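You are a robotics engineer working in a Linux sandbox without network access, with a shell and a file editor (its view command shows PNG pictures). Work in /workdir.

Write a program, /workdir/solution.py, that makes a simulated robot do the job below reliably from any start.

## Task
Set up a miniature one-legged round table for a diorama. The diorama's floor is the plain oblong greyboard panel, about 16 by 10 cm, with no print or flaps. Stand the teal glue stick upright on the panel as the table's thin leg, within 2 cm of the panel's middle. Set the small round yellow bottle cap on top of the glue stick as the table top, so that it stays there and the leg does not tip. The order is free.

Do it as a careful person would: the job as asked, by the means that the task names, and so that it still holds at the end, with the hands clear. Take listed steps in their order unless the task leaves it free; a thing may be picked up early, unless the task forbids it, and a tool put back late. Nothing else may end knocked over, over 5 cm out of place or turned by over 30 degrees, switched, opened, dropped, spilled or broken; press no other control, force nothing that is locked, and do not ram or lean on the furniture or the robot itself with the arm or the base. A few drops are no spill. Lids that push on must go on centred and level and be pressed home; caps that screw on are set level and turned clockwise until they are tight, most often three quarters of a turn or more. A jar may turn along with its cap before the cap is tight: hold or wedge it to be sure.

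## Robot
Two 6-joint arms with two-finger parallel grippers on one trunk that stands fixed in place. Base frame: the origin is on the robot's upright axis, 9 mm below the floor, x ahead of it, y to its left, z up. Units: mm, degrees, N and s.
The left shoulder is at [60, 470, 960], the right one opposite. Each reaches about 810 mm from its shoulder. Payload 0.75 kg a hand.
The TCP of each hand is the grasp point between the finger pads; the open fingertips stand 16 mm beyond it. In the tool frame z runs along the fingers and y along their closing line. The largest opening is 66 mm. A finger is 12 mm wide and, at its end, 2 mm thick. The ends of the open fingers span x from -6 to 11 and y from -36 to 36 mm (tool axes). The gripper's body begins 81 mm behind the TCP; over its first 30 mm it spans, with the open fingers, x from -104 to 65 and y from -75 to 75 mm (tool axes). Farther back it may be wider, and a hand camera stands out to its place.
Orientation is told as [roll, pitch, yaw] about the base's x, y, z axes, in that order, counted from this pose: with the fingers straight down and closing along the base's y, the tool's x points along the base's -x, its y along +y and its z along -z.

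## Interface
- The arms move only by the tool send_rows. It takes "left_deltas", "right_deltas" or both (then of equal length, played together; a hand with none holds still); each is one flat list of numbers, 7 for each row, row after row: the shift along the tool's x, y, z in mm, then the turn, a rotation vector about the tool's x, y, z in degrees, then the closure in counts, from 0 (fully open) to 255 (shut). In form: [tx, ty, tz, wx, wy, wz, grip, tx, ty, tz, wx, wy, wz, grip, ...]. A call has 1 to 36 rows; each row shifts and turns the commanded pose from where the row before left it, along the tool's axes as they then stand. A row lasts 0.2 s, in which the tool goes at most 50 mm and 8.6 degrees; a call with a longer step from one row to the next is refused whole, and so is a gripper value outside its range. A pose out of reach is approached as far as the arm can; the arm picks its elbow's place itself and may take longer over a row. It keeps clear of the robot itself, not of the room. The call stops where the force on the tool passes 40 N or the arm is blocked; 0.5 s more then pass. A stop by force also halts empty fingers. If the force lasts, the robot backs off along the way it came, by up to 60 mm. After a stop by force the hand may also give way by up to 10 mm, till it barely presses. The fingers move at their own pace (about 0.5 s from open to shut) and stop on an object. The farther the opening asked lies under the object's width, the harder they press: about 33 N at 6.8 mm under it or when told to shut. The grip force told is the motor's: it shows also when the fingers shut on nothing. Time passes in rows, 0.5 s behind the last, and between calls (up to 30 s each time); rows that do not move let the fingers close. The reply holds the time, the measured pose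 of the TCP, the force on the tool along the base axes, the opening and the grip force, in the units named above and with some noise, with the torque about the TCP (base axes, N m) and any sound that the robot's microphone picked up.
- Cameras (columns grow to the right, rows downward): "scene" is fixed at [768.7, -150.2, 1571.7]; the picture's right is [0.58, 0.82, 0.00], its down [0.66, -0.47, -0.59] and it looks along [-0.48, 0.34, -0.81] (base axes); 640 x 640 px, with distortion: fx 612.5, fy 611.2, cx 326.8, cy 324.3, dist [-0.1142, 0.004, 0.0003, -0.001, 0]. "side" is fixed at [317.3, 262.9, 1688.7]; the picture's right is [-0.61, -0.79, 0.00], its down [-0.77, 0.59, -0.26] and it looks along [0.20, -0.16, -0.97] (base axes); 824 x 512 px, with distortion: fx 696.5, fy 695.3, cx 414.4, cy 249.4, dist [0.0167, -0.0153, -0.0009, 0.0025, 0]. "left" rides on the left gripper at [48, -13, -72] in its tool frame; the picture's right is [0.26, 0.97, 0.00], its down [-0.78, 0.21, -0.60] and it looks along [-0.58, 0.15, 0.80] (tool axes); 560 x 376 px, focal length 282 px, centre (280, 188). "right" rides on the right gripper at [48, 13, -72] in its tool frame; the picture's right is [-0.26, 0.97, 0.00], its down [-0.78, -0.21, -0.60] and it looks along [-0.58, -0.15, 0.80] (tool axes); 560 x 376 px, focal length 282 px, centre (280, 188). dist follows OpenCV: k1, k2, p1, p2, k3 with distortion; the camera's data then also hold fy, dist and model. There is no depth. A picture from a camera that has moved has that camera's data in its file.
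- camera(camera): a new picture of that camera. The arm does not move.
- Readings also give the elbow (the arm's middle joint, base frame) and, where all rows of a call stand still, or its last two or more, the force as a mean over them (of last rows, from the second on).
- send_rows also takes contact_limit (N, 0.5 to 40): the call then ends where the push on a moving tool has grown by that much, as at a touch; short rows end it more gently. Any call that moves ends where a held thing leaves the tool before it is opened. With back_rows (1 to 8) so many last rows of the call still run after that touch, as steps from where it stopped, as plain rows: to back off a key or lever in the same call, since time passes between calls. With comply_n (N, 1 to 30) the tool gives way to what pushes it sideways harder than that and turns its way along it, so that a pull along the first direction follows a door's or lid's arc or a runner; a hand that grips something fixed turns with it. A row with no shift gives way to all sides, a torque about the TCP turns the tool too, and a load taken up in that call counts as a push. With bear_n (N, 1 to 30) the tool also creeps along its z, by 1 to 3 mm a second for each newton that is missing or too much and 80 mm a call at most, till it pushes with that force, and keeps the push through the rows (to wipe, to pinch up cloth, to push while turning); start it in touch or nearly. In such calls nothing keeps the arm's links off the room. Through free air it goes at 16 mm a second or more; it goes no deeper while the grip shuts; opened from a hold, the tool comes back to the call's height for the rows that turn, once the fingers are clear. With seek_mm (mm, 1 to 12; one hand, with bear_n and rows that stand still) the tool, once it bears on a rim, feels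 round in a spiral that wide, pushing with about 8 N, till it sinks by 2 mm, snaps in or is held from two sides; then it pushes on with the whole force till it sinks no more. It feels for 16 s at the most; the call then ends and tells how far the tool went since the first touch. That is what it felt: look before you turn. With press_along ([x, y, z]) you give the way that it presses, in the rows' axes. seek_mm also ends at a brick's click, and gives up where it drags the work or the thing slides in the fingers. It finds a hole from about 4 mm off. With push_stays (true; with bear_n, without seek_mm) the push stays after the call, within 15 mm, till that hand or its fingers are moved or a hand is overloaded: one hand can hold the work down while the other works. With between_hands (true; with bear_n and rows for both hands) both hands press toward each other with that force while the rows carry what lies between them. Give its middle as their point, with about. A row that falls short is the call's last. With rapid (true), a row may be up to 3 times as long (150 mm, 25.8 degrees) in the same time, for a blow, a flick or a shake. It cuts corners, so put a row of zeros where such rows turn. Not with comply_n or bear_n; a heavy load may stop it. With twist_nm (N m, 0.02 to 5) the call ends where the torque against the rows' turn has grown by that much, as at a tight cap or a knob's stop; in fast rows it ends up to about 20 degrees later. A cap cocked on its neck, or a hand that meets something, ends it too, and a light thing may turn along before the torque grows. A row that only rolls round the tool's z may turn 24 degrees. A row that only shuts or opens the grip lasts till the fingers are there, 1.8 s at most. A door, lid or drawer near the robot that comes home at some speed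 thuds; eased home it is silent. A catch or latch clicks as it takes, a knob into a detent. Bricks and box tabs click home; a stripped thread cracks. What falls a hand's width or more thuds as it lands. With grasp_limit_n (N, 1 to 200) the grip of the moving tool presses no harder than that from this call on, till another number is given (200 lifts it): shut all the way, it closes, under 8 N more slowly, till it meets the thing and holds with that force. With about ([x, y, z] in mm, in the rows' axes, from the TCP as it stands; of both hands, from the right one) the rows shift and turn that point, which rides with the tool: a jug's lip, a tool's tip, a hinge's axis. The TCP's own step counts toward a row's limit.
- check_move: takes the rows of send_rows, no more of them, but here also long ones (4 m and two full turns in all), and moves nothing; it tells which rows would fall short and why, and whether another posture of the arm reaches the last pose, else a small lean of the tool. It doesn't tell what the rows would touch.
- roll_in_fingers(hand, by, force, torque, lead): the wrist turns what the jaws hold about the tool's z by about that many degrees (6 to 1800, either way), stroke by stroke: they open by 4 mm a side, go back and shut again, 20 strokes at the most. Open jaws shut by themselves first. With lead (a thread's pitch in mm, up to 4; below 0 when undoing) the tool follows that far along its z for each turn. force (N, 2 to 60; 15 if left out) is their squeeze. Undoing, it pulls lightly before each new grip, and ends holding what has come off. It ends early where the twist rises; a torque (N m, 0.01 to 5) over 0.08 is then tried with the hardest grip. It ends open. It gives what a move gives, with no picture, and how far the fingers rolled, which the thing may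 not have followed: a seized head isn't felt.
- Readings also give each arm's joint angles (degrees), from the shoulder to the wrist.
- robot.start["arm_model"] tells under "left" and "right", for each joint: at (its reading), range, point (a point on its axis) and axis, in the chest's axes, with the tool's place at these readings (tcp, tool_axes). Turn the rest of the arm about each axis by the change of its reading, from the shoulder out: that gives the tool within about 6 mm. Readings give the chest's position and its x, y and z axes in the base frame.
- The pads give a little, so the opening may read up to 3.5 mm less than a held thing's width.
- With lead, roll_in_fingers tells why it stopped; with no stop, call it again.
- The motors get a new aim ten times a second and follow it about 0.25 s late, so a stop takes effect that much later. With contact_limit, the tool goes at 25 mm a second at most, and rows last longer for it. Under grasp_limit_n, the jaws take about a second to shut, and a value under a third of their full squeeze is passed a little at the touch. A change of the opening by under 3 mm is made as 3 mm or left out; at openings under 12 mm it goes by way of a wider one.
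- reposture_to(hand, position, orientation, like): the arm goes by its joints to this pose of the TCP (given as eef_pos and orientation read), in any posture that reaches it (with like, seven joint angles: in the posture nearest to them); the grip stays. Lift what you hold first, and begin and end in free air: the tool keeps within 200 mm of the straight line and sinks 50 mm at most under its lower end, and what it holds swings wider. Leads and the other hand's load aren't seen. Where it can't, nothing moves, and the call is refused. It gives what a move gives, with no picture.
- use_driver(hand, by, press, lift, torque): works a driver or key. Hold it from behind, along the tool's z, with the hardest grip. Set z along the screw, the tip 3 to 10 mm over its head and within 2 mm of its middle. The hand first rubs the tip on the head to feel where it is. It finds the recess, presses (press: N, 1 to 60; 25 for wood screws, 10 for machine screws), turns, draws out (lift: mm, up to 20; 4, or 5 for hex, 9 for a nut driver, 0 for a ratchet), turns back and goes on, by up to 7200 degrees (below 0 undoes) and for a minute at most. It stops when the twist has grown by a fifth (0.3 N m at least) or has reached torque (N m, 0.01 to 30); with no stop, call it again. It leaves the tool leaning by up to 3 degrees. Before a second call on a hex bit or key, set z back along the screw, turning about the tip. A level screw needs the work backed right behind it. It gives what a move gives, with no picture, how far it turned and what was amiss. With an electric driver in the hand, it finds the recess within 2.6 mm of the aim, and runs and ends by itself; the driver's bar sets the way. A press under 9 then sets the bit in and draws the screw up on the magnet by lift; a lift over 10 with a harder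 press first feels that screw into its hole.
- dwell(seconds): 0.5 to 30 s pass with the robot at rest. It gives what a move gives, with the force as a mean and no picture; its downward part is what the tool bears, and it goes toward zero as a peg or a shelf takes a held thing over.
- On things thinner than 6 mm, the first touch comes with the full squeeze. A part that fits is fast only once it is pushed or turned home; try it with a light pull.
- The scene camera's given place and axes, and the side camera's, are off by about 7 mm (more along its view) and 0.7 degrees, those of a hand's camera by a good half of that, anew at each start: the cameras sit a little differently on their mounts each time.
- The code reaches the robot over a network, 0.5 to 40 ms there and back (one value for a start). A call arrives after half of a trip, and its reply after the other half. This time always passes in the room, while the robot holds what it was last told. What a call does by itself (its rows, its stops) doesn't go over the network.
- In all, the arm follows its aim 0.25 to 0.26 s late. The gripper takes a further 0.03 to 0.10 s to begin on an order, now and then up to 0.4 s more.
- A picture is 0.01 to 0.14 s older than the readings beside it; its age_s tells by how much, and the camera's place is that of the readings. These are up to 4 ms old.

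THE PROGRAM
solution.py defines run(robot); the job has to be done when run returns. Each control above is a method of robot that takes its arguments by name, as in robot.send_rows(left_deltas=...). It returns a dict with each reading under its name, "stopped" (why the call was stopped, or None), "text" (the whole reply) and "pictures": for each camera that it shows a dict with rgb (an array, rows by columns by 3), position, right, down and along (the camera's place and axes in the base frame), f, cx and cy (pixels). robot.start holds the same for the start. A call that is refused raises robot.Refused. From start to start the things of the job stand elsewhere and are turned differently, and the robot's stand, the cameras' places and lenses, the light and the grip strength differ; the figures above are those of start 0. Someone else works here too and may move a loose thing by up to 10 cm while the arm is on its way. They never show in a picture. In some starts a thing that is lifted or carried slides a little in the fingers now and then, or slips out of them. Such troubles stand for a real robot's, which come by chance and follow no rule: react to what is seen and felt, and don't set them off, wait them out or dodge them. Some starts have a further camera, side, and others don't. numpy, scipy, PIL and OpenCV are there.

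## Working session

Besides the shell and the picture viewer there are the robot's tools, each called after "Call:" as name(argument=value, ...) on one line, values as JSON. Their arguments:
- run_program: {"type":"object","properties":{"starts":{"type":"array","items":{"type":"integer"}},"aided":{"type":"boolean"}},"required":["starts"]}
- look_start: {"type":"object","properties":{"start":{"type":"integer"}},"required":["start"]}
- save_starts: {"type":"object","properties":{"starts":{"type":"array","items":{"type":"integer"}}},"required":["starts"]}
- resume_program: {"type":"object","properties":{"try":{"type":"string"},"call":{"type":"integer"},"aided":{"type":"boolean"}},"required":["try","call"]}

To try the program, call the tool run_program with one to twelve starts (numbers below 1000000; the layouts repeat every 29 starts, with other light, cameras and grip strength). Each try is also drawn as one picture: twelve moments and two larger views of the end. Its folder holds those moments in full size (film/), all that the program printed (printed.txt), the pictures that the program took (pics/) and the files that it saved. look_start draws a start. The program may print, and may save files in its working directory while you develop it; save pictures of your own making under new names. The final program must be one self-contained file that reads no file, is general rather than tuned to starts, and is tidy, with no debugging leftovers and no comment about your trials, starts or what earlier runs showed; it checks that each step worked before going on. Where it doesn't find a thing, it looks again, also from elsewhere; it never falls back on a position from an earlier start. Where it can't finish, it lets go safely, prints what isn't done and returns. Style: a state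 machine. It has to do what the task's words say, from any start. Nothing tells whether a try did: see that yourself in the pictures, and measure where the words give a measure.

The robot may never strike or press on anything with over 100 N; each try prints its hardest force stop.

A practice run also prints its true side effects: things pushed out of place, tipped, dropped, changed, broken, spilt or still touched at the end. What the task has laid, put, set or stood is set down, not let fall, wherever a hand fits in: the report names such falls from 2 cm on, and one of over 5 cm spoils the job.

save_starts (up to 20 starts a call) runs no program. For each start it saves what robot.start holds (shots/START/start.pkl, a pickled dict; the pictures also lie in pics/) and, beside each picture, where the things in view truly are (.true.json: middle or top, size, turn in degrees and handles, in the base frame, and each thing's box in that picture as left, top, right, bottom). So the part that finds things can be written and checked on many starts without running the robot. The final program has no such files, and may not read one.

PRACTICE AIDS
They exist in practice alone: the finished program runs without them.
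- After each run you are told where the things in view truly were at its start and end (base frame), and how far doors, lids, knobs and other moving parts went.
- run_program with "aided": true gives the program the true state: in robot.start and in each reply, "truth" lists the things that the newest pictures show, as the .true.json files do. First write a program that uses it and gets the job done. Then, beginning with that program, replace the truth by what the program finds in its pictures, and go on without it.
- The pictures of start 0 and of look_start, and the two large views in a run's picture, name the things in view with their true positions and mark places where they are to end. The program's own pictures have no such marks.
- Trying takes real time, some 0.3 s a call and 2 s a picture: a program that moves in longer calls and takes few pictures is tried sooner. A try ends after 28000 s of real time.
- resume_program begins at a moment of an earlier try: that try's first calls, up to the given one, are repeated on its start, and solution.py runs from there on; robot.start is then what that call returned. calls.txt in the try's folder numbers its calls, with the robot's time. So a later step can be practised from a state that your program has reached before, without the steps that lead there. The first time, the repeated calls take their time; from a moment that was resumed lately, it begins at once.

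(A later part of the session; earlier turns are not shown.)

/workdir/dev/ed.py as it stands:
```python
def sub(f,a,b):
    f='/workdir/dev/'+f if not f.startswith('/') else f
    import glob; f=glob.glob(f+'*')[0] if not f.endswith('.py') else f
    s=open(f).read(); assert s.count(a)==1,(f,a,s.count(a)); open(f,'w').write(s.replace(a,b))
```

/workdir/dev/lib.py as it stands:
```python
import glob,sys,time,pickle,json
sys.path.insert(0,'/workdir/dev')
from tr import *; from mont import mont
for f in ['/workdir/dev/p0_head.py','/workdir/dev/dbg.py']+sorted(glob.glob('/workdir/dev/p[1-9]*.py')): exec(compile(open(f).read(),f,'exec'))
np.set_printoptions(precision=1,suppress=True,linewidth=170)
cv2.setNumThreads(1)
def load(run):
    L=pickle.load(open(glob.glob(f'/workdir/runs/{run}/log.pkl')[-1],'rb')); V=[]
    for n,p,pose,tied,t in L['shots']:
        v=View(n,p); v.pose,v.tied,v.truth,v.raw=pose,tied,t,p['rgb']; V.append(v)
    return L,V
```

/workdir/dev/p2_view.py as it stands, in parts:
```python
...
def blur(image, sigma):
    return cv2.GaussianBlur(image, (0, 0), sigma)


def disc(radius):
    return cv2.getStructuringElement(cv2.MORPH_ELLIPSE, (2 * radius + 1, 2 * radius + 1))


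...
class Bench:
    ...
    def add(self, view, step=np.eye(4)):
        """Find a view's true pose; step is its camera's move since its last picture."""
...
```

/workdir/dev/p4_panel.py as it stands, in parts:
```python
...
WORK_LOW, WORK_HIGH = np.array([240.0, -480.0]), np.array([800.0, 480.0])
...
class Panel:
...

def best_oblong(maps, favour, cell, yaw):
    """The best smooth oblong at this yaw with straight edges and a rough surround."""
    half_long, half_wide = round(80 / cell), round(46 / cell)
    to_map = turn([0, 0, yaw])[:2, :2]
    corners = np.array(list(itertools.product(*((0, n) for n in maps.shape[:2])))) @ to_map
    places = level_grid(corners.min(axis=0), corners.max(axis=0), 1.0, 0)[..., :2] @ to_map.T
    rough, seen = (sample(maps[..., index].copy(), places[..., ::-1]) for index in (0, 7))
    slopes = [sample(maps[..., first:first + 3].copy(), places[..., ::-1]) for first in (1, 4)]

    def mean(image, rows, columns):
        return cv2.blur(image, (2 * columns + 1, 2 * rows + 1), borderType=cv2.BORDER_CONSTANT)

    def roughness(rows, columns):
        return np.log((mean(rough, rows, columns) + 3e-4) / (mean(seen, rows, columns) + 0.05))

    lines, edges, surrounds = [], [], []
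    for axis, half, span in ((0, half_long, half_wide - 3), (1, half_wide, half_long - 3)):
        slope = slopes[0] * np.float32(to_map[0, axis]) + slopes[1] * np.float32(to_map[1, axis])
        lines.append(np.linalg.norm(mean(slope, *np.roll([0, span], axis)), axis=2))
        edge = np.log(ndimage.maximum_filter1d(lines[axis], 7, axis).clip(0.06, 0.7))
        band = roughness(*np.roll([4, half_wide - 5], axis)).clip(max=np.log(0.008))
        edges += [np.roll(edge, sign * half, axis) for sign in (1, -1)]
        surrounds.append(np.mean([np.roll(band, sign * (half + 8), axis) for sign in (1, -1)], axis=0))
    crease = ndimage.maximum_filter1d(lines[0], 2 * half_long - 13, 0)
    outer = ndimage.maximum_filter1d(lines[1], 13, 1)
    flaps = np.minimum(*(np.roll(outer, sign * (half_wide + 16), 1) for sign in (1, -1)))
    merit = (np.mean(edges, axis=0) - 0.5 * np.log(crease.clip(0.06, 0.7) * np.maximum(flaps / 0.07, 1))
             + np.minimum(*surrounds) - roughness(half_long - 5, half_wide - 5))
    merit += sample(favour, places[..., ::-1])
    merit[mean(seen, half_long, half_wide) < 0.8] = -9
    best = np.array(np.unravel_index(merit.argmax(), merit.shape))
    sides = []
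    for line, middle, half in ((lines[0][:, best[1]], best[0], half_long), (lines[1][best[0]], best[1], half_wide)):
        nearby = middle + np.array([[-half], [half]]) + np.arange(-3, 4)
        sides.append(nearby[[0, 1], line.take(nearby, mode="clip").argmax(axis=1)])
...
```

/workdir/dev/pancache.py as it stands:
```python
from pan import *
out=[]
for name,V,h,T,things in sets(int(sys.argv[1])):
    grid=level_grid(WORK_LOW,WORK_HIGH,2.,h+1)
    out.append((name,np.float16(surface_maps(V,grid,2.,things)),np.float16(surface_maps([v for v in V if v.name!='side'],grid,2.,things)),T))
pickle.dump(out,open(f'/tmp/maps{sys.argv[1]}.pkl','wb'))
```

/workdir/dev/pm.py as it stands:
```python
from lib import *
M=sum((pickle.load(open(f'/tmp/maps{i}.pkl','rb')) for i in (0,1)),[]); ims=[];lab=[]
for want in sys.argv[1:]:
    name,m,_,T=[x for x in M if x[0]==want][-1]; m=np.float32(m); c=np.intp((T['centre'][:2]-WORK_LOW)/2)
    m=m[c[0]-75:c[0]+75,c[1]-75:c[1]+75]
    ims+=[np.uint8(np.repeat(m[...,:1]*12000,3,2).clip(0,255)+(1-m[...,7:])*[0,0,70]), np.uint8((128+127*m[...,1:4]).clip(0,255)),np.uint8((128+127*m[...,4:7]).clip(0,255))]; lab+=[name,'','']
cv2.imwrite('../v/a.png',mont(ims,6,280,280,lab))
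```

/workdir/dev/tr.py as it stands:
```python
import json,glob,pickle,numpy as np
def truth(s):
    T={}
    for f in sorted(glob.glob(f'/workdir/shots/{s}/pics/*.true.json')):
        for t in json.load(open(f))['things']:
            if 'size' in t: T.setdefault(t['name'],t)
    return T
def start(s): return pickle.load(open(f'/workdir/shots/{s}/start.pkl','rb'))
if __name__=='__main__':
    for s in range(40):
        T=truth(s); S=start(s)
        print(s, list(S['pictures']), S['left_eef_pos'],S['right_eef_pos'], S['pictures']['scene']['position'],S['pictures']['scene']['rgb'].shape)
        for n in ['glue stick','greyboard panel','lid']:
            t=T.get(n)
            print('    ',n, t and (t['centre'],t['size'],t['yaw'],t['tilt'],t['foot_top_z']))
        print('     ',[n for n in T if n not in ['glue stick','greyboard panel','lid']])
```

View /workdir/v/a.png

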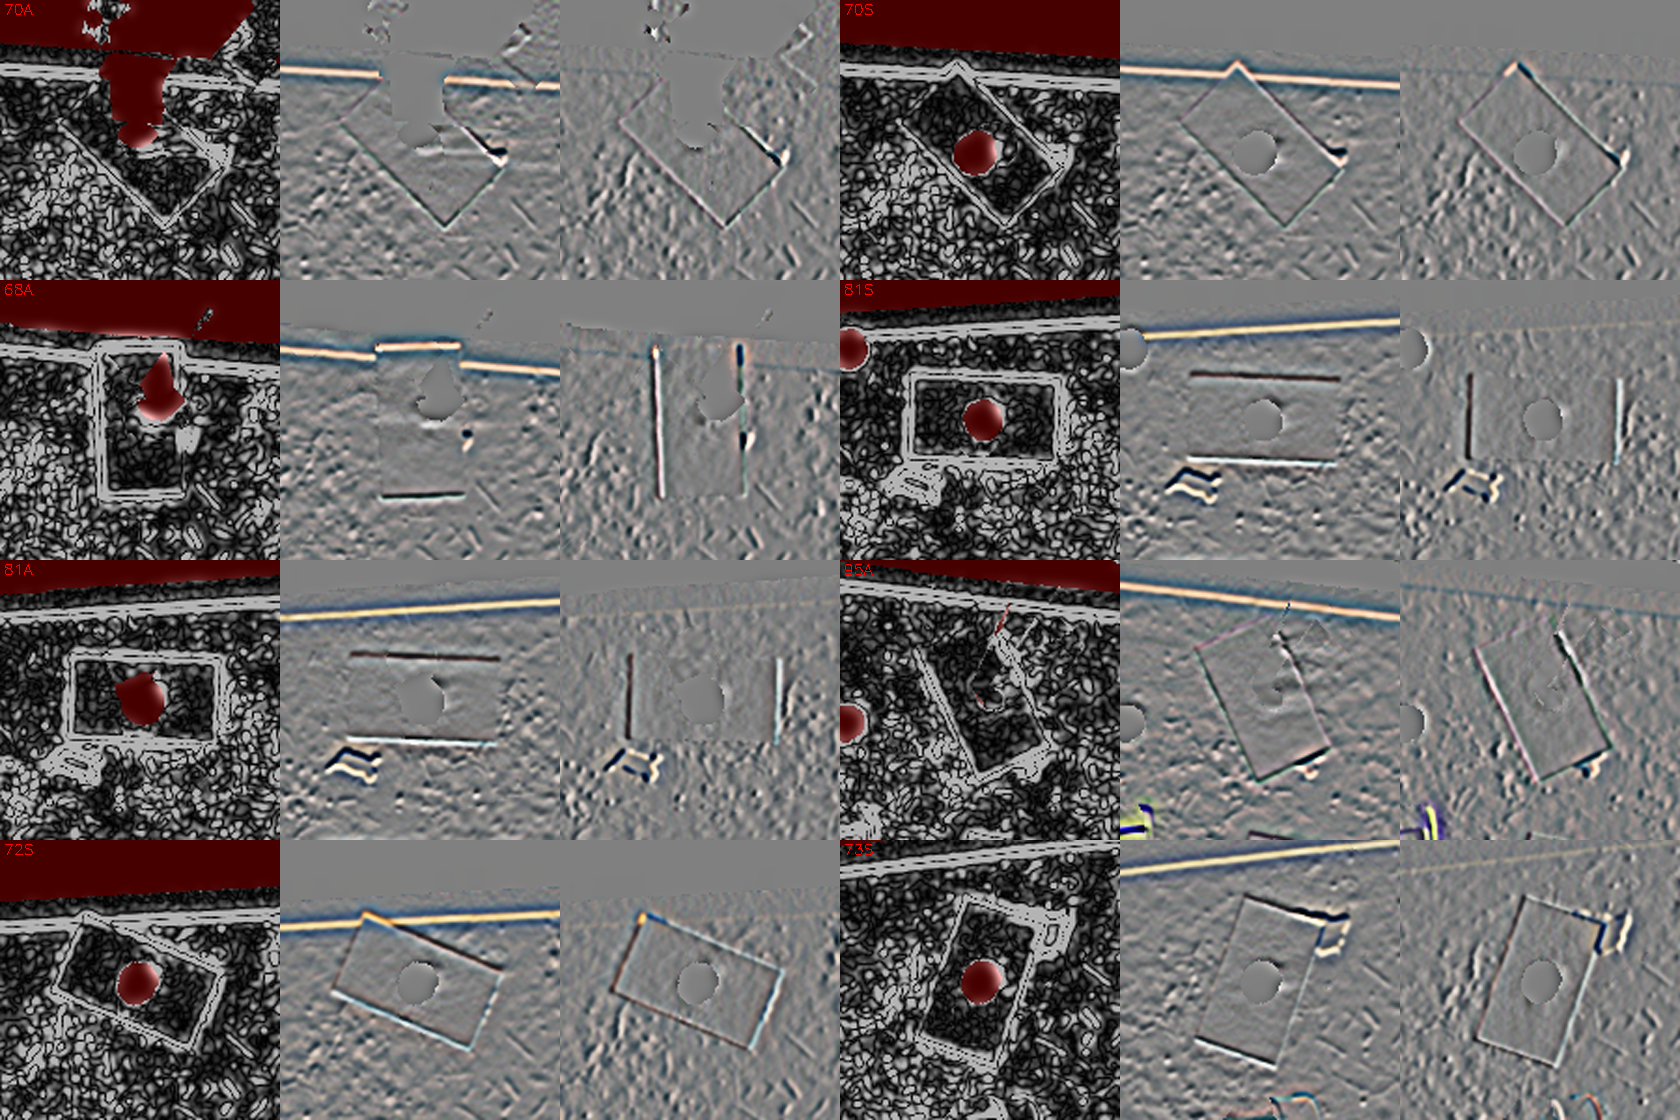

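```bash
cd /workdir/dev && export OMP_NUM_THREADS=1 && cat > pan3.py <<'E'
from lib import *
import lib,inspect
src=open('p4_panel.py').read(); src=src[src.index('def best_oblong'):src.index('    merit = (np.mean(edges')]
src+='''    return places, mean(seen, half_long, half_wide), np.array(edges), -0.5*np.log(crease.clip(0.06,0.7)/0.06), -0.5*np.log(np.maximum(flaps/0.07,1)), np.minimum(*surrounds)-roughness(half_long-5,half_wide-5)
'''
exec(src,lib.__dict__)
part=int(sys.argv[1]); out=[]
for name,m,m2,T in pickle.load(open(f'/tmp/maps{part}.pkl','rb')):
  for tag,maps in (('',m),('n',m2)):
    maps=np.float32(maps); maps[...,:7]*=maps[...,7:]; rows=[]
    for yaw in list(range(0,180,3))+[T['yaw']]:
        places,seen,E,cr,fl,pl=lib.best_oblong(maps,None,2.,yaw)
        d=np.linalg.norm(places*2+WORK_LOW-T['centre'][:2],axis=2); e=E.mean(0)-np.log(.06)
        full=e+cr+fl+pl
        k=(seen>0.5)&((e>0.45)&(e==cv2.dilate(e,disc(2)))|(full>0)&(full==cv2.dilate(full,disc(2)))|(d<9)&(yaw==T['yaw']))
        rows.append(np.c_[d[k],np.full(k.sum(),abs((yaw-T['yaw']+90)%180-90)),seen[k],e[k],E.min(0)[k]-np.log(.06),cr[k],fl[k],pl[k],places[k]*2+WORK_LOW])
    out.append((name+tag,np.float32(np.concatenate(rows))))
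pickle.dump(out,open(f'/tmp/comp{part}.pkl','wb'))
E
(python pan3.py 0 & python pan3.py 1; wait); cat > pan4.py <<'E'
import pickle,numpy as np
C=sum((pickle.load(open(f'/tmp/comp{i}.pkl','rb')) for i in (0,1)),[])
def ev(f,near,seen=0.6,only=None):
    R=[]; first=set()
    for n,r in C:
        if only and (n in first or 'A' in n): continue
        first.add(n)
        r=r[r[:,2]>seen]; m=f(*r[:,3:8].T); t=(r[:,0]<10)&(r[:,1]<4); o=(r[:,0]>20)&(r[:,0]<near)
        R.append((m[t].max(initial=-9),m[o].max(initial=0),n))
    a=sorted(R)[:3]; b=sorted(R,key=lambda x:-x[1])[:3]; c=sorted(R,key=lambda x:x[0]-x[1])[:3]
    p=lambda L:' '.join('%s %.2f/%.2f'%(x[2],x[0],x[1]) for x in L)
    return p(a)+' || '+p(b)+' || '+p(c)
if __name__=='__main__':
  for s in ['e+c+f+p','e','e+p','e+p/2','(e+m)/2','(e+m)/2+p/2','e+(c+f+p)/2','(e+m)/2+(c+f+p)/2']:
    print(s,':',ev(eval('lambda e,m,c,f,p:'+s),130))
  print('first')
  for s in ['e+c+f+p','(e+m)/2+c+f+p','e+2*c+f+p','e+c+2*f+p','e+1.5*(c+f)+p','e+c+f+p/2','e+c+f+1.5*p']:
    print(s,':',ev(eval('lambda e,m,c,f,p:'+s),2000,0.8,True))
E
python pan4.py
```

```text
e+c+f+p : 68An 1.66/1.69 70S 1.71/1.22 81An 1.77/1.65 || 83S 2.82/1.90 83Sn 2.84/1.89 86Sn 2.88/1.80 || 68An 1.66/1.69 81An 1.77/1.65 81A 1.82/1.66
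e : 65Sn 1.90/1.76 65S 1.91/1.87 71An 2.03/1.95 || 69An 2.46/2.40 69A 2.46/2.38 69Sn 2.46/2.36 || 65S 1.91/1.87 79A 2.31/2.26 69An 2.46/2.40
e+p : 71An 2.48/1.96 70A 2.56/1.85 73An 2.57/2.12 || 69S 3.23/2.66 69A 2.92/2.63 69S 3.21/2.63 || 79A 2.64/2.46 69An 2.89/2.62 69A 2.92/2.63
e+p/2 : 71An 2.23/1.95 65S 2.30/1.93 70A 2.34/1.78 || 69A 2.69/2.51 69An 2.67/2.51 69S 2.85/2.50 || 79A 2.47/2.36 69An 2.67/2.51 69A 2.69/2.51
(e+m)/2 : 65Sn 1.07/1.34 65S 1.08/1.53 71An 1.43/1.63 || 69An 2.46/2.30 69A 2.46/2.27 79A 2.15/2.23 || 65S 1.08/1.53 65Sn 1.07/1.34 71An 1.43/1.63
(e+m)/2+p/2 : 65Sn 1.43/1.43 65S 1.45/1.68 71An 1.58/1.64 || 69An 2.67/2.42 69A 2.69/2.40 69Sn 2.85/2.34 || 65S 1.45/1.68 71An 1.58/1.64 79A 2.31/2.33
e+(c+f+p)/2 : 68An 1.90/1.82 70A 1.94/1.23 70S 1.96/1.28 || 83Sn 2.65/1.87 83S 2.64/1.86 68An 1.90/1.82 || 68An 1.90/1.82 81An 2.11/1.72 81A 2.14/1.73
(e+m)/2+(c+f+p)/2 : 65S 1.27/1.49 71An 1.29/1.04 65Sn 1.32/1.25 || 69An 2.33/1.66 69A 2.32/1.64 69S 2.61/1.63 || 65S 1.27/1.49 68An 1.43/1.54 65Sn 1.32/1.25
first
e+c+f+p : 84Sn 2.31/1.65 95Sn 2.37/1.61 84S 2.43/1.65 || 72S 2.94/2.26 73Sn 2.97/1.99 72Sn 2.71/1.99 || 84Sn 2.31/1.65 72S 2.94/2.26 81S 2.53/1.84
(e+m)/2+c+f+p : 65S 1.62/1.51 65Sn 1.74/1.25 95Sn 2.02/1.25 || 72S 2.93/2.15 72Sn 2.71/1.78 79S 2.94/1.65 || 65S 1.62/1.51 65Sn 1.74/1.25 95Sn 2.02/1.25
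e+2*c+f+p : 84Sn 1.80/1.17 95Sn 1.85/1.21 84S 1.90/1.29 || 72S 2.65/1.71 72Sn 2.31/1.70 59Sn 2.94/1.67 || 72Sn 2.31/1.70 84S 1.90/1.29 84Sn 1.80/1.17
e+c+2*f+p : 81Sn 1.98/1.47 81S 2.05/1.67 63Sn 2.20/1.63 || 72S 2.89/2.26 72Sn 2.71/1.99 73Sn 2.90/1.98 || 81S 2.05/1.67 81Sn 1.98/1.47 63Sn 2.20/1.63
e+1.5*(c+f)+p : 63Sn 2.04/1.33 84Sn 2.05/1.41 81Sn 2.10/1.35 || 72S 2.75/1.98 72Sn 2.51/1.82 73Sn 2.80/1.80 || 84Sn 2.05/1.41 72Sn 2.51/1.82 84S 2.17/1.47
e+c+f+p/2 : 63Sn 2.02/1.44 95Sn 2.04/1.42 81Sn 2.08/1.34 || 72S 2.52/1.87 73Sn 2.54/1.69 73S 2.45/1.67 || 65S 2.09/1.55 63Sn 2.02/1.44 84Sn 2.12/1.50
e+c+f+1.5*p : 84Sn 2.51/1.80 84S 2.71/1.86 95Sn 2.71/1.80 || 72S 3.37/2.66 72Sn 3.04/2.35 73Sn 3.45/2.30 || 72Sn 3.04/2.35 72S 3.37/2.66 84Sn 2.51/1.80
```

```bash
cd /workdir/dev && export OMP_NUM_THREADS=1 && python - <<'E'
from ed import sub
sub('p4','''    maps = total / weights
    maps -= blur(maps, 3.0)     # soft shadows
    return np.dstack([np.minimum(np.abs(maps[..., 0]), 0.015), np.tanh(maps[..., 1:] / 0.017), weights > 0.01])
''','''    maps, seen = total / weights, weights > 0.01
    maps = (maps - blur(maps, 3.0)) * seen      # without soft shadows
    rough = np.abs(maps[..., 0])
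    usual = maps[seen[..., 0] & (blur(rough, 2.0) < 0.008), 1:].reshape(-1, 3)
    spreads, tints = np.linalg.eigh(usual.T @ usual / (len(usual) + 1))
    slopes = [np.tanh(maps[..., first:first + 3] @ tints / np.sqrt(9 * spreads + 1e-8)) for first in (1, 4)]
    return np.dstack([np.minimum(rough, 0.015), *slopes, seen])
''')
E
sed -i 's/\.clip(0\.06, 0\.7))$/.clip(0.06, 1.7))/' p4_panel.py; grep -n "clip(0.06" p4_panel.py
(python pancache.py 0 && python pan3.py 0 & python pancache.py 1 && python pan3.py 1; wait); python pan4.py; python pm.py 70A 65S 68A 81S 84S 95A 72S 73S
```

```text
63:        edge = np.log(ndimage.maximum_filter1d(lines[axis], 7, axis).clip(0.06, 1.7))
70:    merit = (np.mean(edges, axis=0) - 0.5 * np.log(crease.clip(0.06, 0.7) * np.maximum(flaps / 0.07, 1))
e+c+f+p : 70A 1.75/1.01 73An 1.79/1.08 70An 1.81/1.14 || 86Sn 2.66/1.89 76S 2.35/1.89 86S 2.70/1.84 || 76S 2.35/1.89 76Sn 2.15/1.68 81A 2.05/1.50
e : 74A 2.59/2.03 74An 2.62/2.03 74Sn 2.67/2.02 || 69Sn 3.26/3.09 69Sn 3.29/3.08 69An 3.24/3.08 || 69A 3.21/3.06 69An 3.24/3.08 69S 3.23/3.06
e+p : 74An 3.08/2.13 74A 3.08/2.06 71An 3.15/2.22 || 69Sn 4.08/3.51 69S 3.99/3.47 69Sn 4.01/3.47 || 69An 3.67/3.32 69A 3.67/3.25 79A 3.20/2.70
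e+p/2 : 74A 2.83/2.01 74An 2.85/2.03 71An 2.91/2.25 || 69Sn 3.68/3.30 69Sn 3.63/3.28 69S 3.61/3.27 || 69An 3.45/3.19 69A 3.44/3.16 69S 3.61/3.27
(e+m)/2 : 65Sn 1.88/1.97 65S 1.89/1.94 71An 2.24/2.02 || 69Sn 3.25/2.98 69An 3.23/2.97 69A 3.20/2.94 || 65Sn 1.88/1.97 65S 1.89/1.94 71An 2.24/2.02
(e+m)/2+p/2 : 65Sn 2.24/2.10 65S 2.25/2.08 71An 2.42/1.98 || 69Sn 3.62/3.16 69Sn 3.67/3.15 69S 3.60/3.13 || 65Sn 2.24/2.10 65S 2.25/2.08 69A 3.43/3.03
e+(c+f+p)/2 : 70A 2.26/1.57 74An 2.28/1.48 70An 2.30/1.49 || 69Sn 3.01/2.41 76S 2.85/2.39 69Sn 2.99/2.39 || 69An 2.82/2.38 76S 2.85/2.39 69A 2.83/2.32
(e+m)/2+(c+f+p)/2 : 65Sn 1.42/1.68 65S 1.60/1.69 71An 1.90/1.23 || 69Sn 2.98/2.27 69Sn 3.00/2.26 76S 2.85/2.26 || 65Sn 1.42/1.68 65S 1.60/1.69 69An 2.80/2.24
first
e+c+f+p : 84Sn 2.15/1.76 84S 2.29/1.75 81Sn 2.34/1.51 || 72S 2.97/2.70 79S 2.90/2.25 73Sn 2.87/2.19 || 72S 2.97/2.70 84Sn 2.15/1.76 84S 2.29/1.75
(e+m)/2+c+f+p : 65Sn 1.52/1.53 65S 1.66/1.55 84Sn 2.01/1.54 || 72S 2.97/2.56 79S 2.85/2.14 58S 3.22/2.02 || 65Sn 1.52/1.53 65S 1.66/1.55 72S 2.97/2.56
e+2*c+f+p : 84Sn 1.30/1.03 84S 1.44/1.06 95Sn 1.45/0.70 || 72S 2.24/1.51 76Sn 1.77/1.43 83S 1.69/1.33 || 83Sn 1.51/1.25 84Sn 1.30/1.03 76S 1.51/1.22
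e+c+2*f+p : 84Sn 1.55/1.76 81Sn 1.69/1.51 84S 1.81/1.75 || 72S 2.64/2.70 79S 2.65/2.25 73Sn 2.34/2.19 || 84Sn 1.55/1.76 72S 2.64/2.70 84S 1.81/1.75
e+1.5*(c+f)+p : 84Sn 1.41/1.40 81Sn 1.59/0.98 84S 1.62/1.39 || 72S 2.44/2.08 73Sn 2.24/1.71 79S 2.49/1.63 || 84Sn 1.41/1.40 84S 1.62/1.39 83Sn 1.80/1.50
e+c+f+p/2 : 84Sn 1.88/1.60 81Sn 1.98/1.37 84S 1.99/1.62 || 72S 2.62/2.30 79S 2.47/2.04 58S 2.75/1.96 || 84Sn 1.88/1.60 72S 2.62/2.30 84S 1.99/1.62
e+c+f+1.5*p : 84Sn 2.41/1.93 83Sn 2.59/1.89 84S 2.60/1.89 || 72S 3.31/3.09 73Sn 3.38/2.49 79S 3.34/2.46 || 72S 3.31/3.09 84Sn 2.41/1.93 72Sn 2.88/2.35
```

View /workdir/v/a.png

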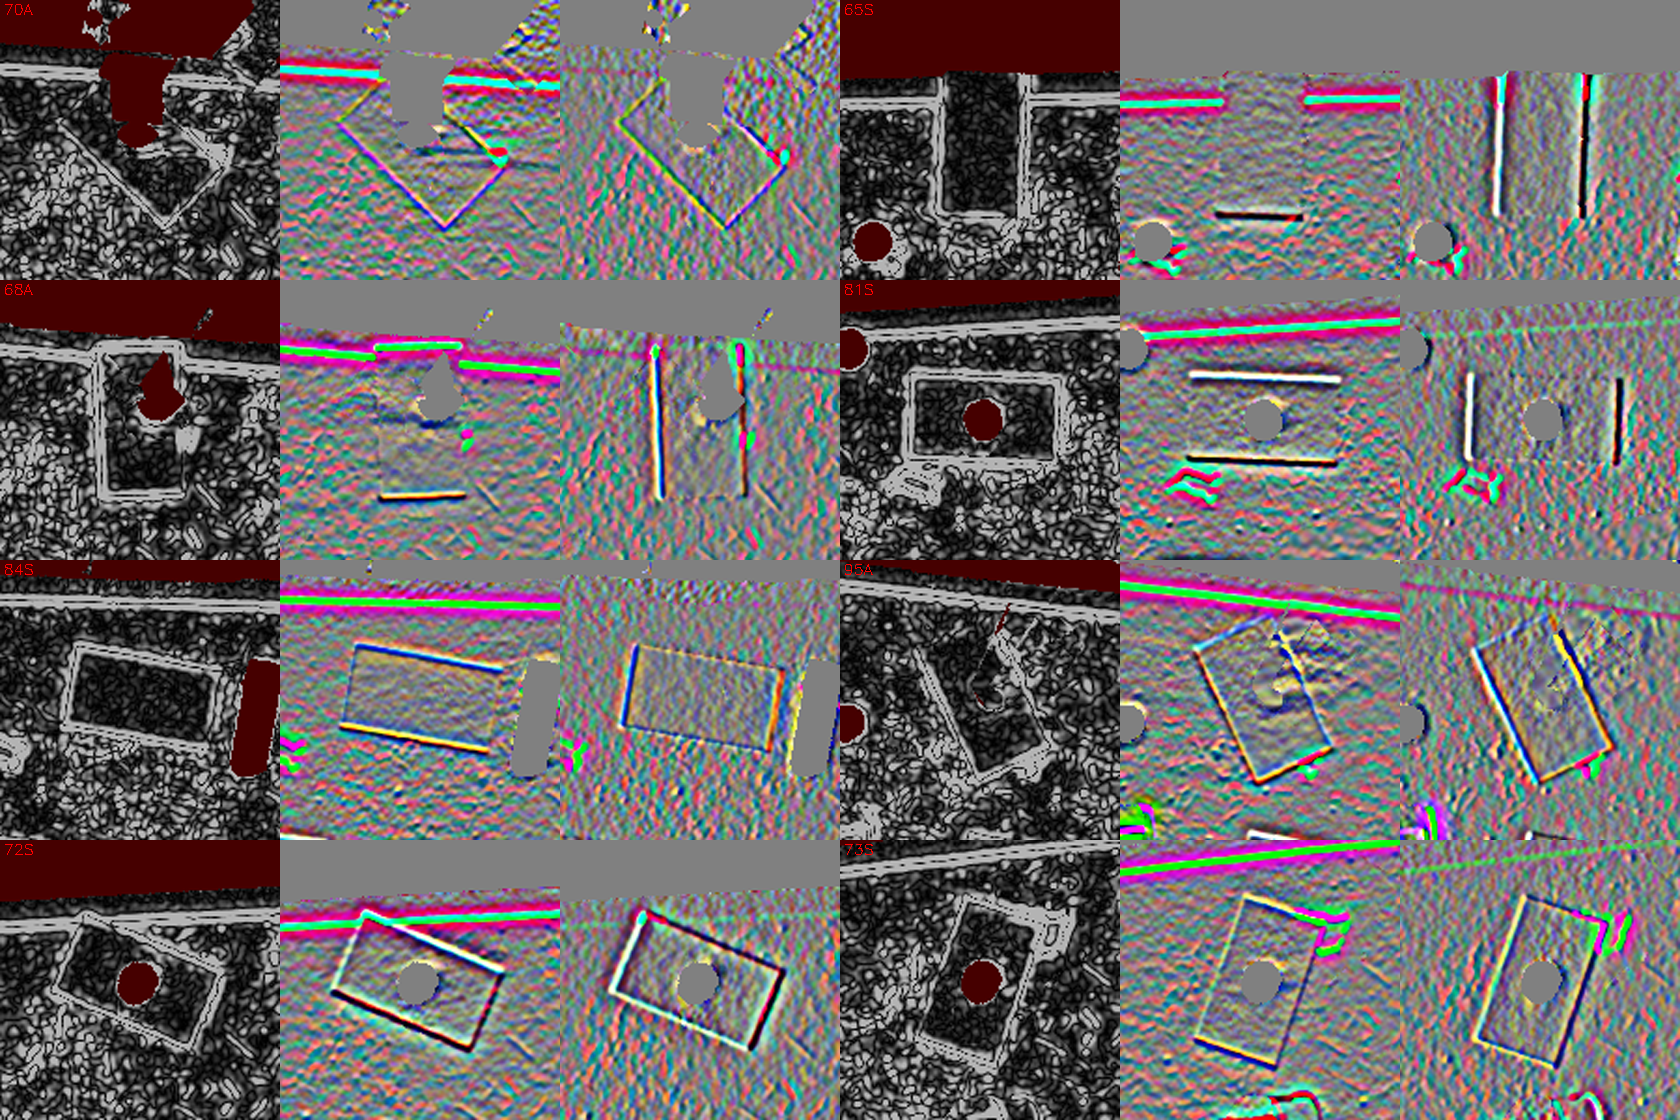

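```bash
cd /workdir/dev && export OMP_NUM_THREADS=1 && sed -i 's/(r\[:,0\]>20)/(r[:,0]>35)/; s/\[:3\]/[:2]/g' pan4.py && python pan4.py | cut -c1-170; cp /tmp/comp0.pkl /tmp/c0w.pkl; cp /tmp/comp1.pkl /tmp/c1w.pkl
sed -i 's/maps\[...,:7\]\*=maps\[...,7:\];/maps[...,0]=np.hypot(maps[...,2],maps[...,5])*0.018;/' pan3.py; (python pan3.py 0 & python pan3.py 1; wait); echo TINT; python pan4.py | cut -c1-170
```

```text
e+c+f+p : 70A 1.75/1.01 73An 1.79/1.08 || 86Sn 2.66/1.89 86S 2.70/1.84 || 76Sn 2.15/1.68 81A 2.05/1.50
e : 74A 2.59/2.03 74An 2.62/2.03 || 76S 3.34/2.66 69An 3.24/2.61 || 65S 2.68/2.40 65Sn 2.68/2.35
e+p : 74An 3.08/2.13 74A 3.08/2.06 || 79S 3.84/2.94 83S 3.68/2.81 || 79A 3.20/2.70 73An 3.23/2.56
e+p/2 : 74A 2.83/2.01 74An 2.85/2.03 || 79S 3.38/2.75 76S 3.63/2.66 || 79A 3.04/2.59 65S 3.05/2.45
(e+m)/2 : 65Sn 1.88/1.96 65S 1.89/1.89 || 79A 2.81/2.41 76Sn 3.31/2.29 || 65Sn 1.88/1.96 65S 1.89/1.89
(e+m)/2+p/2 : 65Sn 2.24/2.08 65S 2.25/2.07 || 79A 2.97/2.51 76S 3.63/2.29 || 65Sn 2.24/2.08 65S 2.25/2.07
e+(c+f+p)/2 : 70A 2.26/1.57 74An 2.28/1.48 || 83S 2.82/2.07 86Sn 2.94/2.06 || 65Sn 2.55/2.03 65S 2.57/1.99
(e+m)/2+(c+f+p)/2 : 65Sn 1.42/1.68 65S 1.60/1.69 || 86Sn 2.87/1.71 65S 1.60/1.69 || 65Sn 1.42/1.68 65S 1.60/1.69
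first
e+c+f+p : 84Sn 2.15/1.76 84S 2.29/1.75 || 72S 2.97/2.70 79S 2.90/2.25 || 72S 2.97/2.70 84Sn 2.15/1.76
(e+m)/2+c+f+p : 65Sn 1.52/1.53 65S 1.66/1.55 || 72S 2.97/2.56 79S 2.85/2.14 || 65Sn 1.52/1.53 65S 1.66/1.55
e+2*c+f+p : 84Sn 1.30/1.03 84S 1.44/1.06 || 72S 2.24/1.51 76Sn 1.77/1.43 || 83Sn 1.51/1.25 84Sn 1.30/1.03
e+c+2*f+p : 84Sn 1.55/1.76 81Sn 1.69/1.51 || 72S 2.64/2.70 79S 2.65/2.25 || 84Sn 1.55/1.76 72S 2.64/2.70
e+1.5*(c+f)+p : 84Sn 1.41/1.40 81Sn 1.59/0.98 || 72S 2.44/2.08 73Sn 2.24/1.71 || 84Sn 1.41/1.40 84S 1.62/1.39
e+c+f+p/2 : 84Sn 1.88/1.60 81Sn 1.98/1.37 || 72S 2.62/2.30 79S 2.47/2.04 || 84Sn 1.88/1.60 72S 2.62/2.30
e+c+f+1.5*p : 84Sn 2.41/1.93 83Sn 2.59/1.89 || 72S 3.31/3.09 73Sn 3.38/2.49 || 72S 3.31/3.09 84Sn 2.41/1.93
TINT
e+c+f+p : 74An 1.42/1.24 73An 1.49/1.16 || 65Sn 2.16/1.90 65S 1.98/1.78 || 74An 1.42/1.24 65S 1.98/1.78
e : 74A 2.59/2.03 74An 2.62/2.08 || 76S 3.34/2.66 69An 3.24/2.61 || 65S 2.68/2.40 65Sn 2.68/2.35
e+p : 74An 2.65/2.23 79An 2.69/2.20 || 83S 3.19/2.72 80S 3.43/2.69 || 65S 2.71/2.68 79A 2.73/2.67
e+p/2 : 74An 2.62/2.09 74A 2.64/2.03 || 80S 3.38/2.57 83S 3.17/2.56 || 65S 2.65/2.49 65Sn 2.71/2.47
(e+m)/2 : 65Sn 1.88/1.96 65S 1.89/1.89 || 79A 2.81/2.41 76Sn 3.31/2.29 || 65Sn 1.88/1.96 65S 1.89/1.89
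(e+m)/2+p/2 : 65S 1.85/2.09 65Sn 1.91/2.11 || 79A 2.73/2.42 80S 3.36/2.23 || 65S 1.85/2.09 65Sn 1.91/2.11
e+(c+f+p)/2 : 74An 2.02/1.55 74A 2.11/1.57 || 65Sn 2.28/2.07 83S 2.59/2.06 || 65Sn 2.28/2.07 65S 2.24/2.02
(e+m)/2+(c+f+p)/2 : 65Sn 1.09/1.71 65S 1.27/1.68 || 65Sn 1.09/1.71 65S 1.27/1.68 || 65Sn 1.09/1.71 65S 1.27/1.68
first
e+c+f+p : 74Sn 1.71/1.68 84Sn 1.83/1.85 || 72S 2.62/2.33 58S 2.52/1.97 || 84Sn 1.83/1.85 74Sn 1.71/1.68
(e+m)/2+c+f+p : 65Sn 0.96/1.57 65S 1.00/1.54 || 72S 2.62/2.19 58S 2.47/1.85 || 65Sn 0.96/1.57 65S 1.00/1.54
e+2*c+f+p : 95Sn 0.93/0.57 84Sn 0.99/1.12 || 76Sn 1.67/1.43 83S 1.32/1.37 || 86S 1.03/1.23 84Sn 0.99/1.12
e+c+2*f+p : 81Sn 1.18/1.62 84Sn 1.30/1.85 || 72S 2.30/2.33 58S 2.13/1.97 || 84Sn 1.30/1.85 81Sn 1.18/1.62
e+1.5*(c+f)+p : 84Sn 1.10/1.49 81Sn 1.11/1.01 || 72S 2.09/1.73 83S 1.61/1.61 || 84Sn 1.10/1.49 74Sn 1.20/1.32
e+c+f+p/2 : 74Sn 1.71/1.52 84Sn 1.72/1.65 || 72S 2.45/2.12 58S 2.37/1.87 || 84Sn 1.72/1.65 74Sn 1.71/1.52
e+c+f+1.5*p : 74Sn 1.72/1.91 74S 1.83/1.90 || 72S 2.80/2.53 86S 2.25/2.19 || 74Sn 1.72/1.91 84Sn 1.96/2.06
```

```bash
cd /workdir/dev && export OMP_NUM_THREADS=1 && sed -i 's/maps\[...,0\]=np.hypot(maps\[...,2\],maps\[...,5\])\*0.018;//' pan3.py && python - <<'E'
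from ed import sub
sub('p4','''    lines, edges, surrounds = [], [], []
''','''    lines, creases, edges, surrounds = [], [], [], []
''')
sub('p4','''        lines.append(np.linalg.norm(mean(slope, *np.roll([0, span], axis)), axis=2))
''','''        slope = mean(slope, *np.roll([0, span], axis))
        lines.append(np.linalg.norm(slope, axis=2))
        creases.append(np.abs(slope[..., 2]))
''')
sub('p4',"maximum_filter1d(lines[0], 2 * half_long - 13, 0)","maximum_filter1d(creases[0], 2 * half_long - 19, 0)")
sub('p4',"maximum_filter1d(lines[1], 13, 1)","maximum_filter1d(creases[1], 13, 1)")
sub('p4',".clip(0.06, 1.7))",".clip(0.2, 1.0))")
E
(python pan3.py 0 & python pan3.py 1; wait); python pan4.py | cut -c1-170; python - <<'E'
from pan4 import *
first=set()
for n,r in C:
    if n in first or 'A' in n or 'n' in n: continue
    first.add(n); r=r[r[:,2]>.8]; m=r[:,3]+r[:,5:8].sum(1); t=(r[:,0]<10)&(r[:,1]<4); o=r[:,0]>35
    f=lambda k:'%.2f '%m[k].max()+str(r[k][m[k].argmax()][[3,5,6,7]].round(2))+str(r[k][m[k].argmax()][8:].round())
    print(n,f(t),f(o))
E
```

```text
e+c+f+p : 81An 1.95/1.77 81A 1.99/1.76 || 65Sn 2.98/2.10 86Sn 3.32/2.09 || 81An 1.95/1.77 81A 1.99/1.76
e : 65S 2.41/2.27 65Sn 2.41/2.28 || 76S 2.81/2.57 76A 2.81/2.55 || 65Sn 2.41/2.28 65S 2.41/2.27
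e+p : 71An 3.02/2.22 73An 3.04/2.52 || 86Sn 3.65/2.93 79S 3.42/2.80 || 79A 3.10/2.72 73An 3.04/2.52
e+p/2 : 71An 2.78/2.25 73An 2.80/2.33 || 76S 3.11/2.61 79S 3.11/2.60 || 79A 2.93/2.59 73An 2.80/2.33
(e+m)/2 : 65Sn 1.81/1.91 65S 1.81/1.94 || 79A 2.76/2.41 76Sn 2.81/2.27 || 65S 1.81/1.94 65Sn 1.81/1.91
(e+m)/2+p/2 : 65S 2.29/2.07 65Sn 2.33/2.06 || 79A 2.91/2.51 76S 3.11/2.26 || 65S 2.29/2.07 65Sn 2.33/2.06
e+(c+f+p)/2 : 70A 2.31/1.60 70An 2.31/1.56 || 86Sn 3.07/2.13 76Sn 2.73/2.10 || 81An 2.38/2.00 81A 2.40/1.99
(e+m)/2+(c+f+p)/2 : 71An 1.92/1.35 73An 2.00/1.35 || 62S 2.87/1.79 86Sn 3.07/1.79 || 65S 2.04/1.78 65Sn 2.09/1.75
first
e+c+f+p : 72Sn 2.60/2.20 81Sn 2.64/1.85 || 72S 2.85/2.49 59Sn 3.00/2.35 || 72S 2.85/2.49 72Sn 2.60/2.20
(e+m)/2+c+f+p : 65S 2.28/1.74 65Sn 2.38/1.70 || 72S 2.85/2.37 59Sn 3.00/2.07 || 72S 2.85/2.37 65S 2.28/1.74
e+2*c+f+p : 72Sn 2.06/1.79 81Sn 2.11/1.66 || 76Sn 3.07/2.29 59Sn 2.68/2.13 || 72Sn 2.06/1.79 81Sn 2.11/1.66
e+c+2*f+p : 81Sn 2.17/1.82 81S 2.27/2.14 || 72S 2.55/2.49 59Sn 3.00/2.35 || 72S 2.55/2.49 72Sn 2.30/2.20
e+1.5*(c+f)+p : 81Sn 2.14/1.74 72Sn 2.17/1.97 || 76Sn 3.24/2.31 59Sn 2.84/2.24 || 72Sn 2.17/1.97 72S 2.46/2.10
e+c+f+p/2 : 81Sn 2.23/1.72 81S 2.27/1.85 || 72S 2.44/2.09 76Sn 2.94/2.09 || 72S 2.44/2.09 81S 2.27/1.85
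e+c+f+1.5*p : 84Sn 2.91/2.10 72Sn 2.93/2.57 || 72S 3.27/2.88 59Sn 3.26/2.76 || 72Sn 2.93/2.57 72S 3.27/2.88
58S 3.44 [ 2.79 -0.41 -0.02  1.08][509. 152.] 1.95 [ 2.8  -1.23 -0.    0.38][736. 324.]
60S 3.07 [ 2.81 -0.49 -0.02  0.77][490. -85.] 1.93 [ 1.75 -0.27 -0.    0.45][ 497. -220.]
62S 3.17 [ 2.75 -0.47 -0.21  1.1 ][552.  77.] 1.79 [ 2.16 -0.58 -0.25  0.46][649. 244.]
64S 3.06 [ 2.81 -0.52 -0.09  0.85][509. 157.] 1.80 [ 1.92 -0.62 -0.    0.51][ 487. -426.]
67S 3.02 [ 2.81 -0.51 -0.19  0.9 ][434.  58.] 1.72 [ 1.87 -0.41 -0.05  0.31][660. 224.]
69S 2.78 [ 2.81 -0.55 -0.1   0.62][523.  19.] 1.79 [ 1.83 -0.45 -0.04  0.45][613. 159.]
71S 3.30 [ 2.8  -0.51 -0.14  1.15][508. 114.] 1.80 [ 2.02 -0.63 -0.    0.41][763. 369.]
73S 2.93 [ 2.81 -0.52 -0.29  0.93][479. 192.] 2.18 [ 2.2  -0.54 -0.    0.53][ 459. -346.]
74S 2.79 [ 2.68 -0.49 -0.24  0.84][569.  -4.] 1.99 [ 2.13 -0.57 -0.    0.43][691. 301.]
77S 3.19 [ 2.81 -0.55 -0.    0.93][497.  40.] 1.75 [ 1.87 -0.55 -0.    0.43][ 414. -397.]
79S 3.18 [ 2.75 -0.42 -0.    0.84][ 524. -165.] 2.01 [ 2.81 -1.23 -0.    0.42][741. 288.]
107S 2.98 [ 2.81 -0.34 -0.23  0.74][497.  75.] 2.09 [ 1.73 -0.33 -0.03  0.72][682. 402.]
83S 2.80 [ 2.81 -0.51 -0.02  0.52][499. -67.] 1.94 [ 2.06 -0.39 -0.    0.28][480.  62.]
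86S 3.28 [ 2.81 -0.33 -0.    0.8 ][409. -21.] 2.05 [ 1.84 -0.4  -0.    0.61][770. 313.]
59S 3.20 [ 2.81 -0.3  -0.14  0.83][480.  46.] 2.27 [ 1.73 -0.35 -0.    0.89][617. 451.]
61S 3.20 [ 2.77 -0.33 -0.    0.76][426. -76.] 1.84 [ 1.85 -0.54 -0.01  0.55][ 449. -342.]
63S 2.92 [ 2.81 -0.45 -0.3   0.85][568.  19.] 1.78 [ 2.73 -1.18 -0.    0.23][ 721. -157.]
65S 2.88 [ 2.41 -0.47 -0.    0.95][455.  66.] 1.95 [ 2.13 -0.53 -0.    0.35][513. 174.]
68S 3.24 [ 2.79 -0.48 -0.    0.92][429. 181.] 1.86 [ 1.97 -0.46 -0.    0.36][401.  46.]
70S 2.90 [ 2.77 -0.53 -0.27  0.92][451. 163.] 1.91 [ 1.81 -0.46 -0.    0.56][ 408. -363.]
72S 2.85 [ 2.81 -0.48 -0.32  0.83][452. 159.] 2.49 [ 2.46 -0.76 -0.    0.79][741. -84.]
76S 3.18 [ 2.81 -0.35 -0.16  0.87][574. -81.] 2.02 [ 1.91 -0.64 -0.    0.74][ 469. -185.]
78S 2.85 [ 2.81 -0.54 -0.17  0.75][491.  78.] 1.93 [ 2.08 -0.52 -0.08  0.45][ 431. -399.]
80S 3.04 [ 2.81 -0.42 -0.    0.65][491. 133.] 1.82 [ 1.42 -0.01 -0.    0.41][702. 434.]
81S 2.72 [ 2.81 -0.56 -0.46  0.92][443.  16.] 2.18 [ 2.49 -0.93 -0.05  0.67][690. -65.]
84S 2.88 [ 2.81 -0.49 -0.    0.55][454.  69.] 1.96 [ 2.22 -0.43 -0.    0.16][420. -59.]
95S 2.98 [ 2.81 -0.38 -0.2   0.74][ 442. -175.] 1.72 [ 1.57 -0.17 -0.    0.32][ 672. -143.]
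```

```bash
cd /workdir/dev && export OMP_NUM_THREADS=1 && python - <<'E'
from pan4 import *
for n,r in C: r[:,3]-=(r[:,8]-640).clip(0)/250
for s in ['e+c+f+p','e+c+p','e+c+f/2+p','e+(c+.45).clip(max=0)+(f+.3).clip(max=0)+p','e+(c+.45).clip(max=0)+p','e+(c+.55).clip(max=0)+p','e+(c+.45).clip(max=0)+.7*p','e+(c+.45).clip(max=0)/2+.7*p']:
    F=eval('lambda e,m,c,f,p:'+s); print(s,'\n  near',ev(F,130),'\n  first',ev(F,2000,0.8,True),'\n  all',ev(F,2000,0.7))
E
```

```text
e+c+f+p 
  near 81An 1.95/1.77 81A 1.99/1.76 || 65Sn 2.98/2.10 86Sn 3.32/2.09 || 81An 1.95/1.77 81A 1.99/1.76 
  first 72Sn 2.60/2.01 81Sn 2.64/1.82 || 59Sn 3.00/2.35 59S 3.20/2.27 || 72Sn 2.60/2.01 59Sn 3.00/2.35 
  all 81An 1.95/1.77 81A 1.99/1.99 || 59Sn 3.00/2.68 59S 3.20/2.55 || 107An 2.19/2.27 107A 2.45/2.46
e+c+p 
  near 68A 2.16/1.56 68An 2.16/1.68 || 59Sn 3.11/2.36 86Sn 3.26/2.26 || 68An 2.16/1.68 81An 2.44/1.92 
  first 83S 2.84/2.05 83Sn 2.85/2.07 || 59S 3.34/2.46 59Sn 3.11/2.36 || 59Sn 3.11/2.36 83Sn 2.85/2.07 
  all 68A 2.16/2.04 68An 2.16/1.98 || 59Sn 3.11/2.68 59S 3.34/2.55 || 68A 2.16/2.04 68An 2.16/1.98
e+c+f/2+p 
  near 68An 2.10/1.68 68A 2.14/1.50 || 65Sn 2.98/2.10 86Sn 3.32/2.09 || 81An 2.19/1.85 81A 2.22/1.82 
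  first 72Sn 2.75/2.04 84Sn 2.81/1.91 || 59Sn 3.00/2.35 59S 3.27/2.27 || 59Sn 3.00/2.35 72Sn 2.75/2.04 
  all 68An 2.10/1.96 68A 2.14/2.04 || 59Sn 3.00/2.68 59S 3.27/2.55 || 68A 2.14/2.04 107An 2.39/2.27
e+(c+.45).clip(max=0)+(f+.3).clip(max=0)+p 
  near 68A 2.61/2.01 68An 2.61/2.13 || 65Sn 3.43/2.55 86Sn 3.65/2.54 || 81An 2.70/2.37 81A 2.74/2.34 
  first 84Sn 3.26/2.36 83S 3.29/2.47 || 107S 3.58/2.64 73Sn 3.76/2.63 || 83Sn 3.30/2.52 83S 3.29/2.47 
  all 68A 2.61/2.33 68An 2.61/2.28 || 59Sn 3.48/2.85 59S 3.64/2.76 || 73An 2.75/2.51 68A 2.61/2.33
e+(c+.45).clip(max=0)+p 
  near 68A 2.61/2.01 68An 2.61/2.13 || 59Sn 3.51/2.55 65Sn 3.43/2.55 || 68An 2.61/2.13 81An 2.89/2.37 
  first 83S 3.29/2.50 83Sn 3.30/2.52 || 59S 3.68/2.91 107Sn 3.55/2.76 || 59Sn 3.51/2.75 59S 3.68/2.91 
  all 68A 2.61/2.44 68An 2.61/2.43 || 59S 3.68/2.91 59Sn 3.51/2.85 || 68A 2.61/2.44 68An 2.61/2.43
e+(c+.55).clip(max=0)+p 
  near 68A 2.71/2.03 68An 2.71/2.23 || 86Sn 3.65/2.64 65Sn 3.46/2.59 || 68An 2.71/2.23 81An 2.99/2.47 
  first 83Sn 3.32/2.62 83S 3.36/2.60 || 59S 3.68/3.01 107Sn 3.56/2.86 || 59Sn 3.51/2.85 59S 3.68/3.01 
  all 68A 2.71/2.54 68An 2.71/2.53 || 59S 3.68/3.01 107Sn 3.56/2.86 || 68A 2.71/2.54 68An 2.71/2.53
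e+(c+.45).clip(max=0)+.7*p 
  near 68An 2.47/2.08 68A 2.49/1.92 || 59Sn 3.30/2.45 81Sn 2.94/2.40 || 68An 2.47/2.08 81An 2.77/2.30 
  first 65S 3.05/2.34 65Sn 3.12/2.38 || 59S 3.42/2.70 59Sn 3.30/2.57 || 65S 3.05/2.34 59S 3.42/2.70 
  all 68An 2.47/2.30 68A 2.49/2.31 || 59S 3.42/2.70 86Sn 3.41/2.58 || 68An 2.47/2.30 68A 2.49/2.31
e+(c+.45).clip(max=0)/2+.7*p 
  near 68An 2.74/2.15 73An 2.75/2.02 || 59Sn 3.30/2.45 86Sn 3.40/2.44 || 81An 2.94/2.35 68An 2.74/2.15 
  first 65S 3.06/2.38 65Sn 3.13/2.43 || 59S 3.42/2.89 59Sn 3.30/2.80 || 59Sn 3.30/2.80 59S 3.42/2.89 
  all 71An 2.74/2.12 68An 2.74/2.52 || 59S 3.42/2.89 59Sn 3.30/2.80 || 68An 2.74/2.52 68A 2.79/2.54
```

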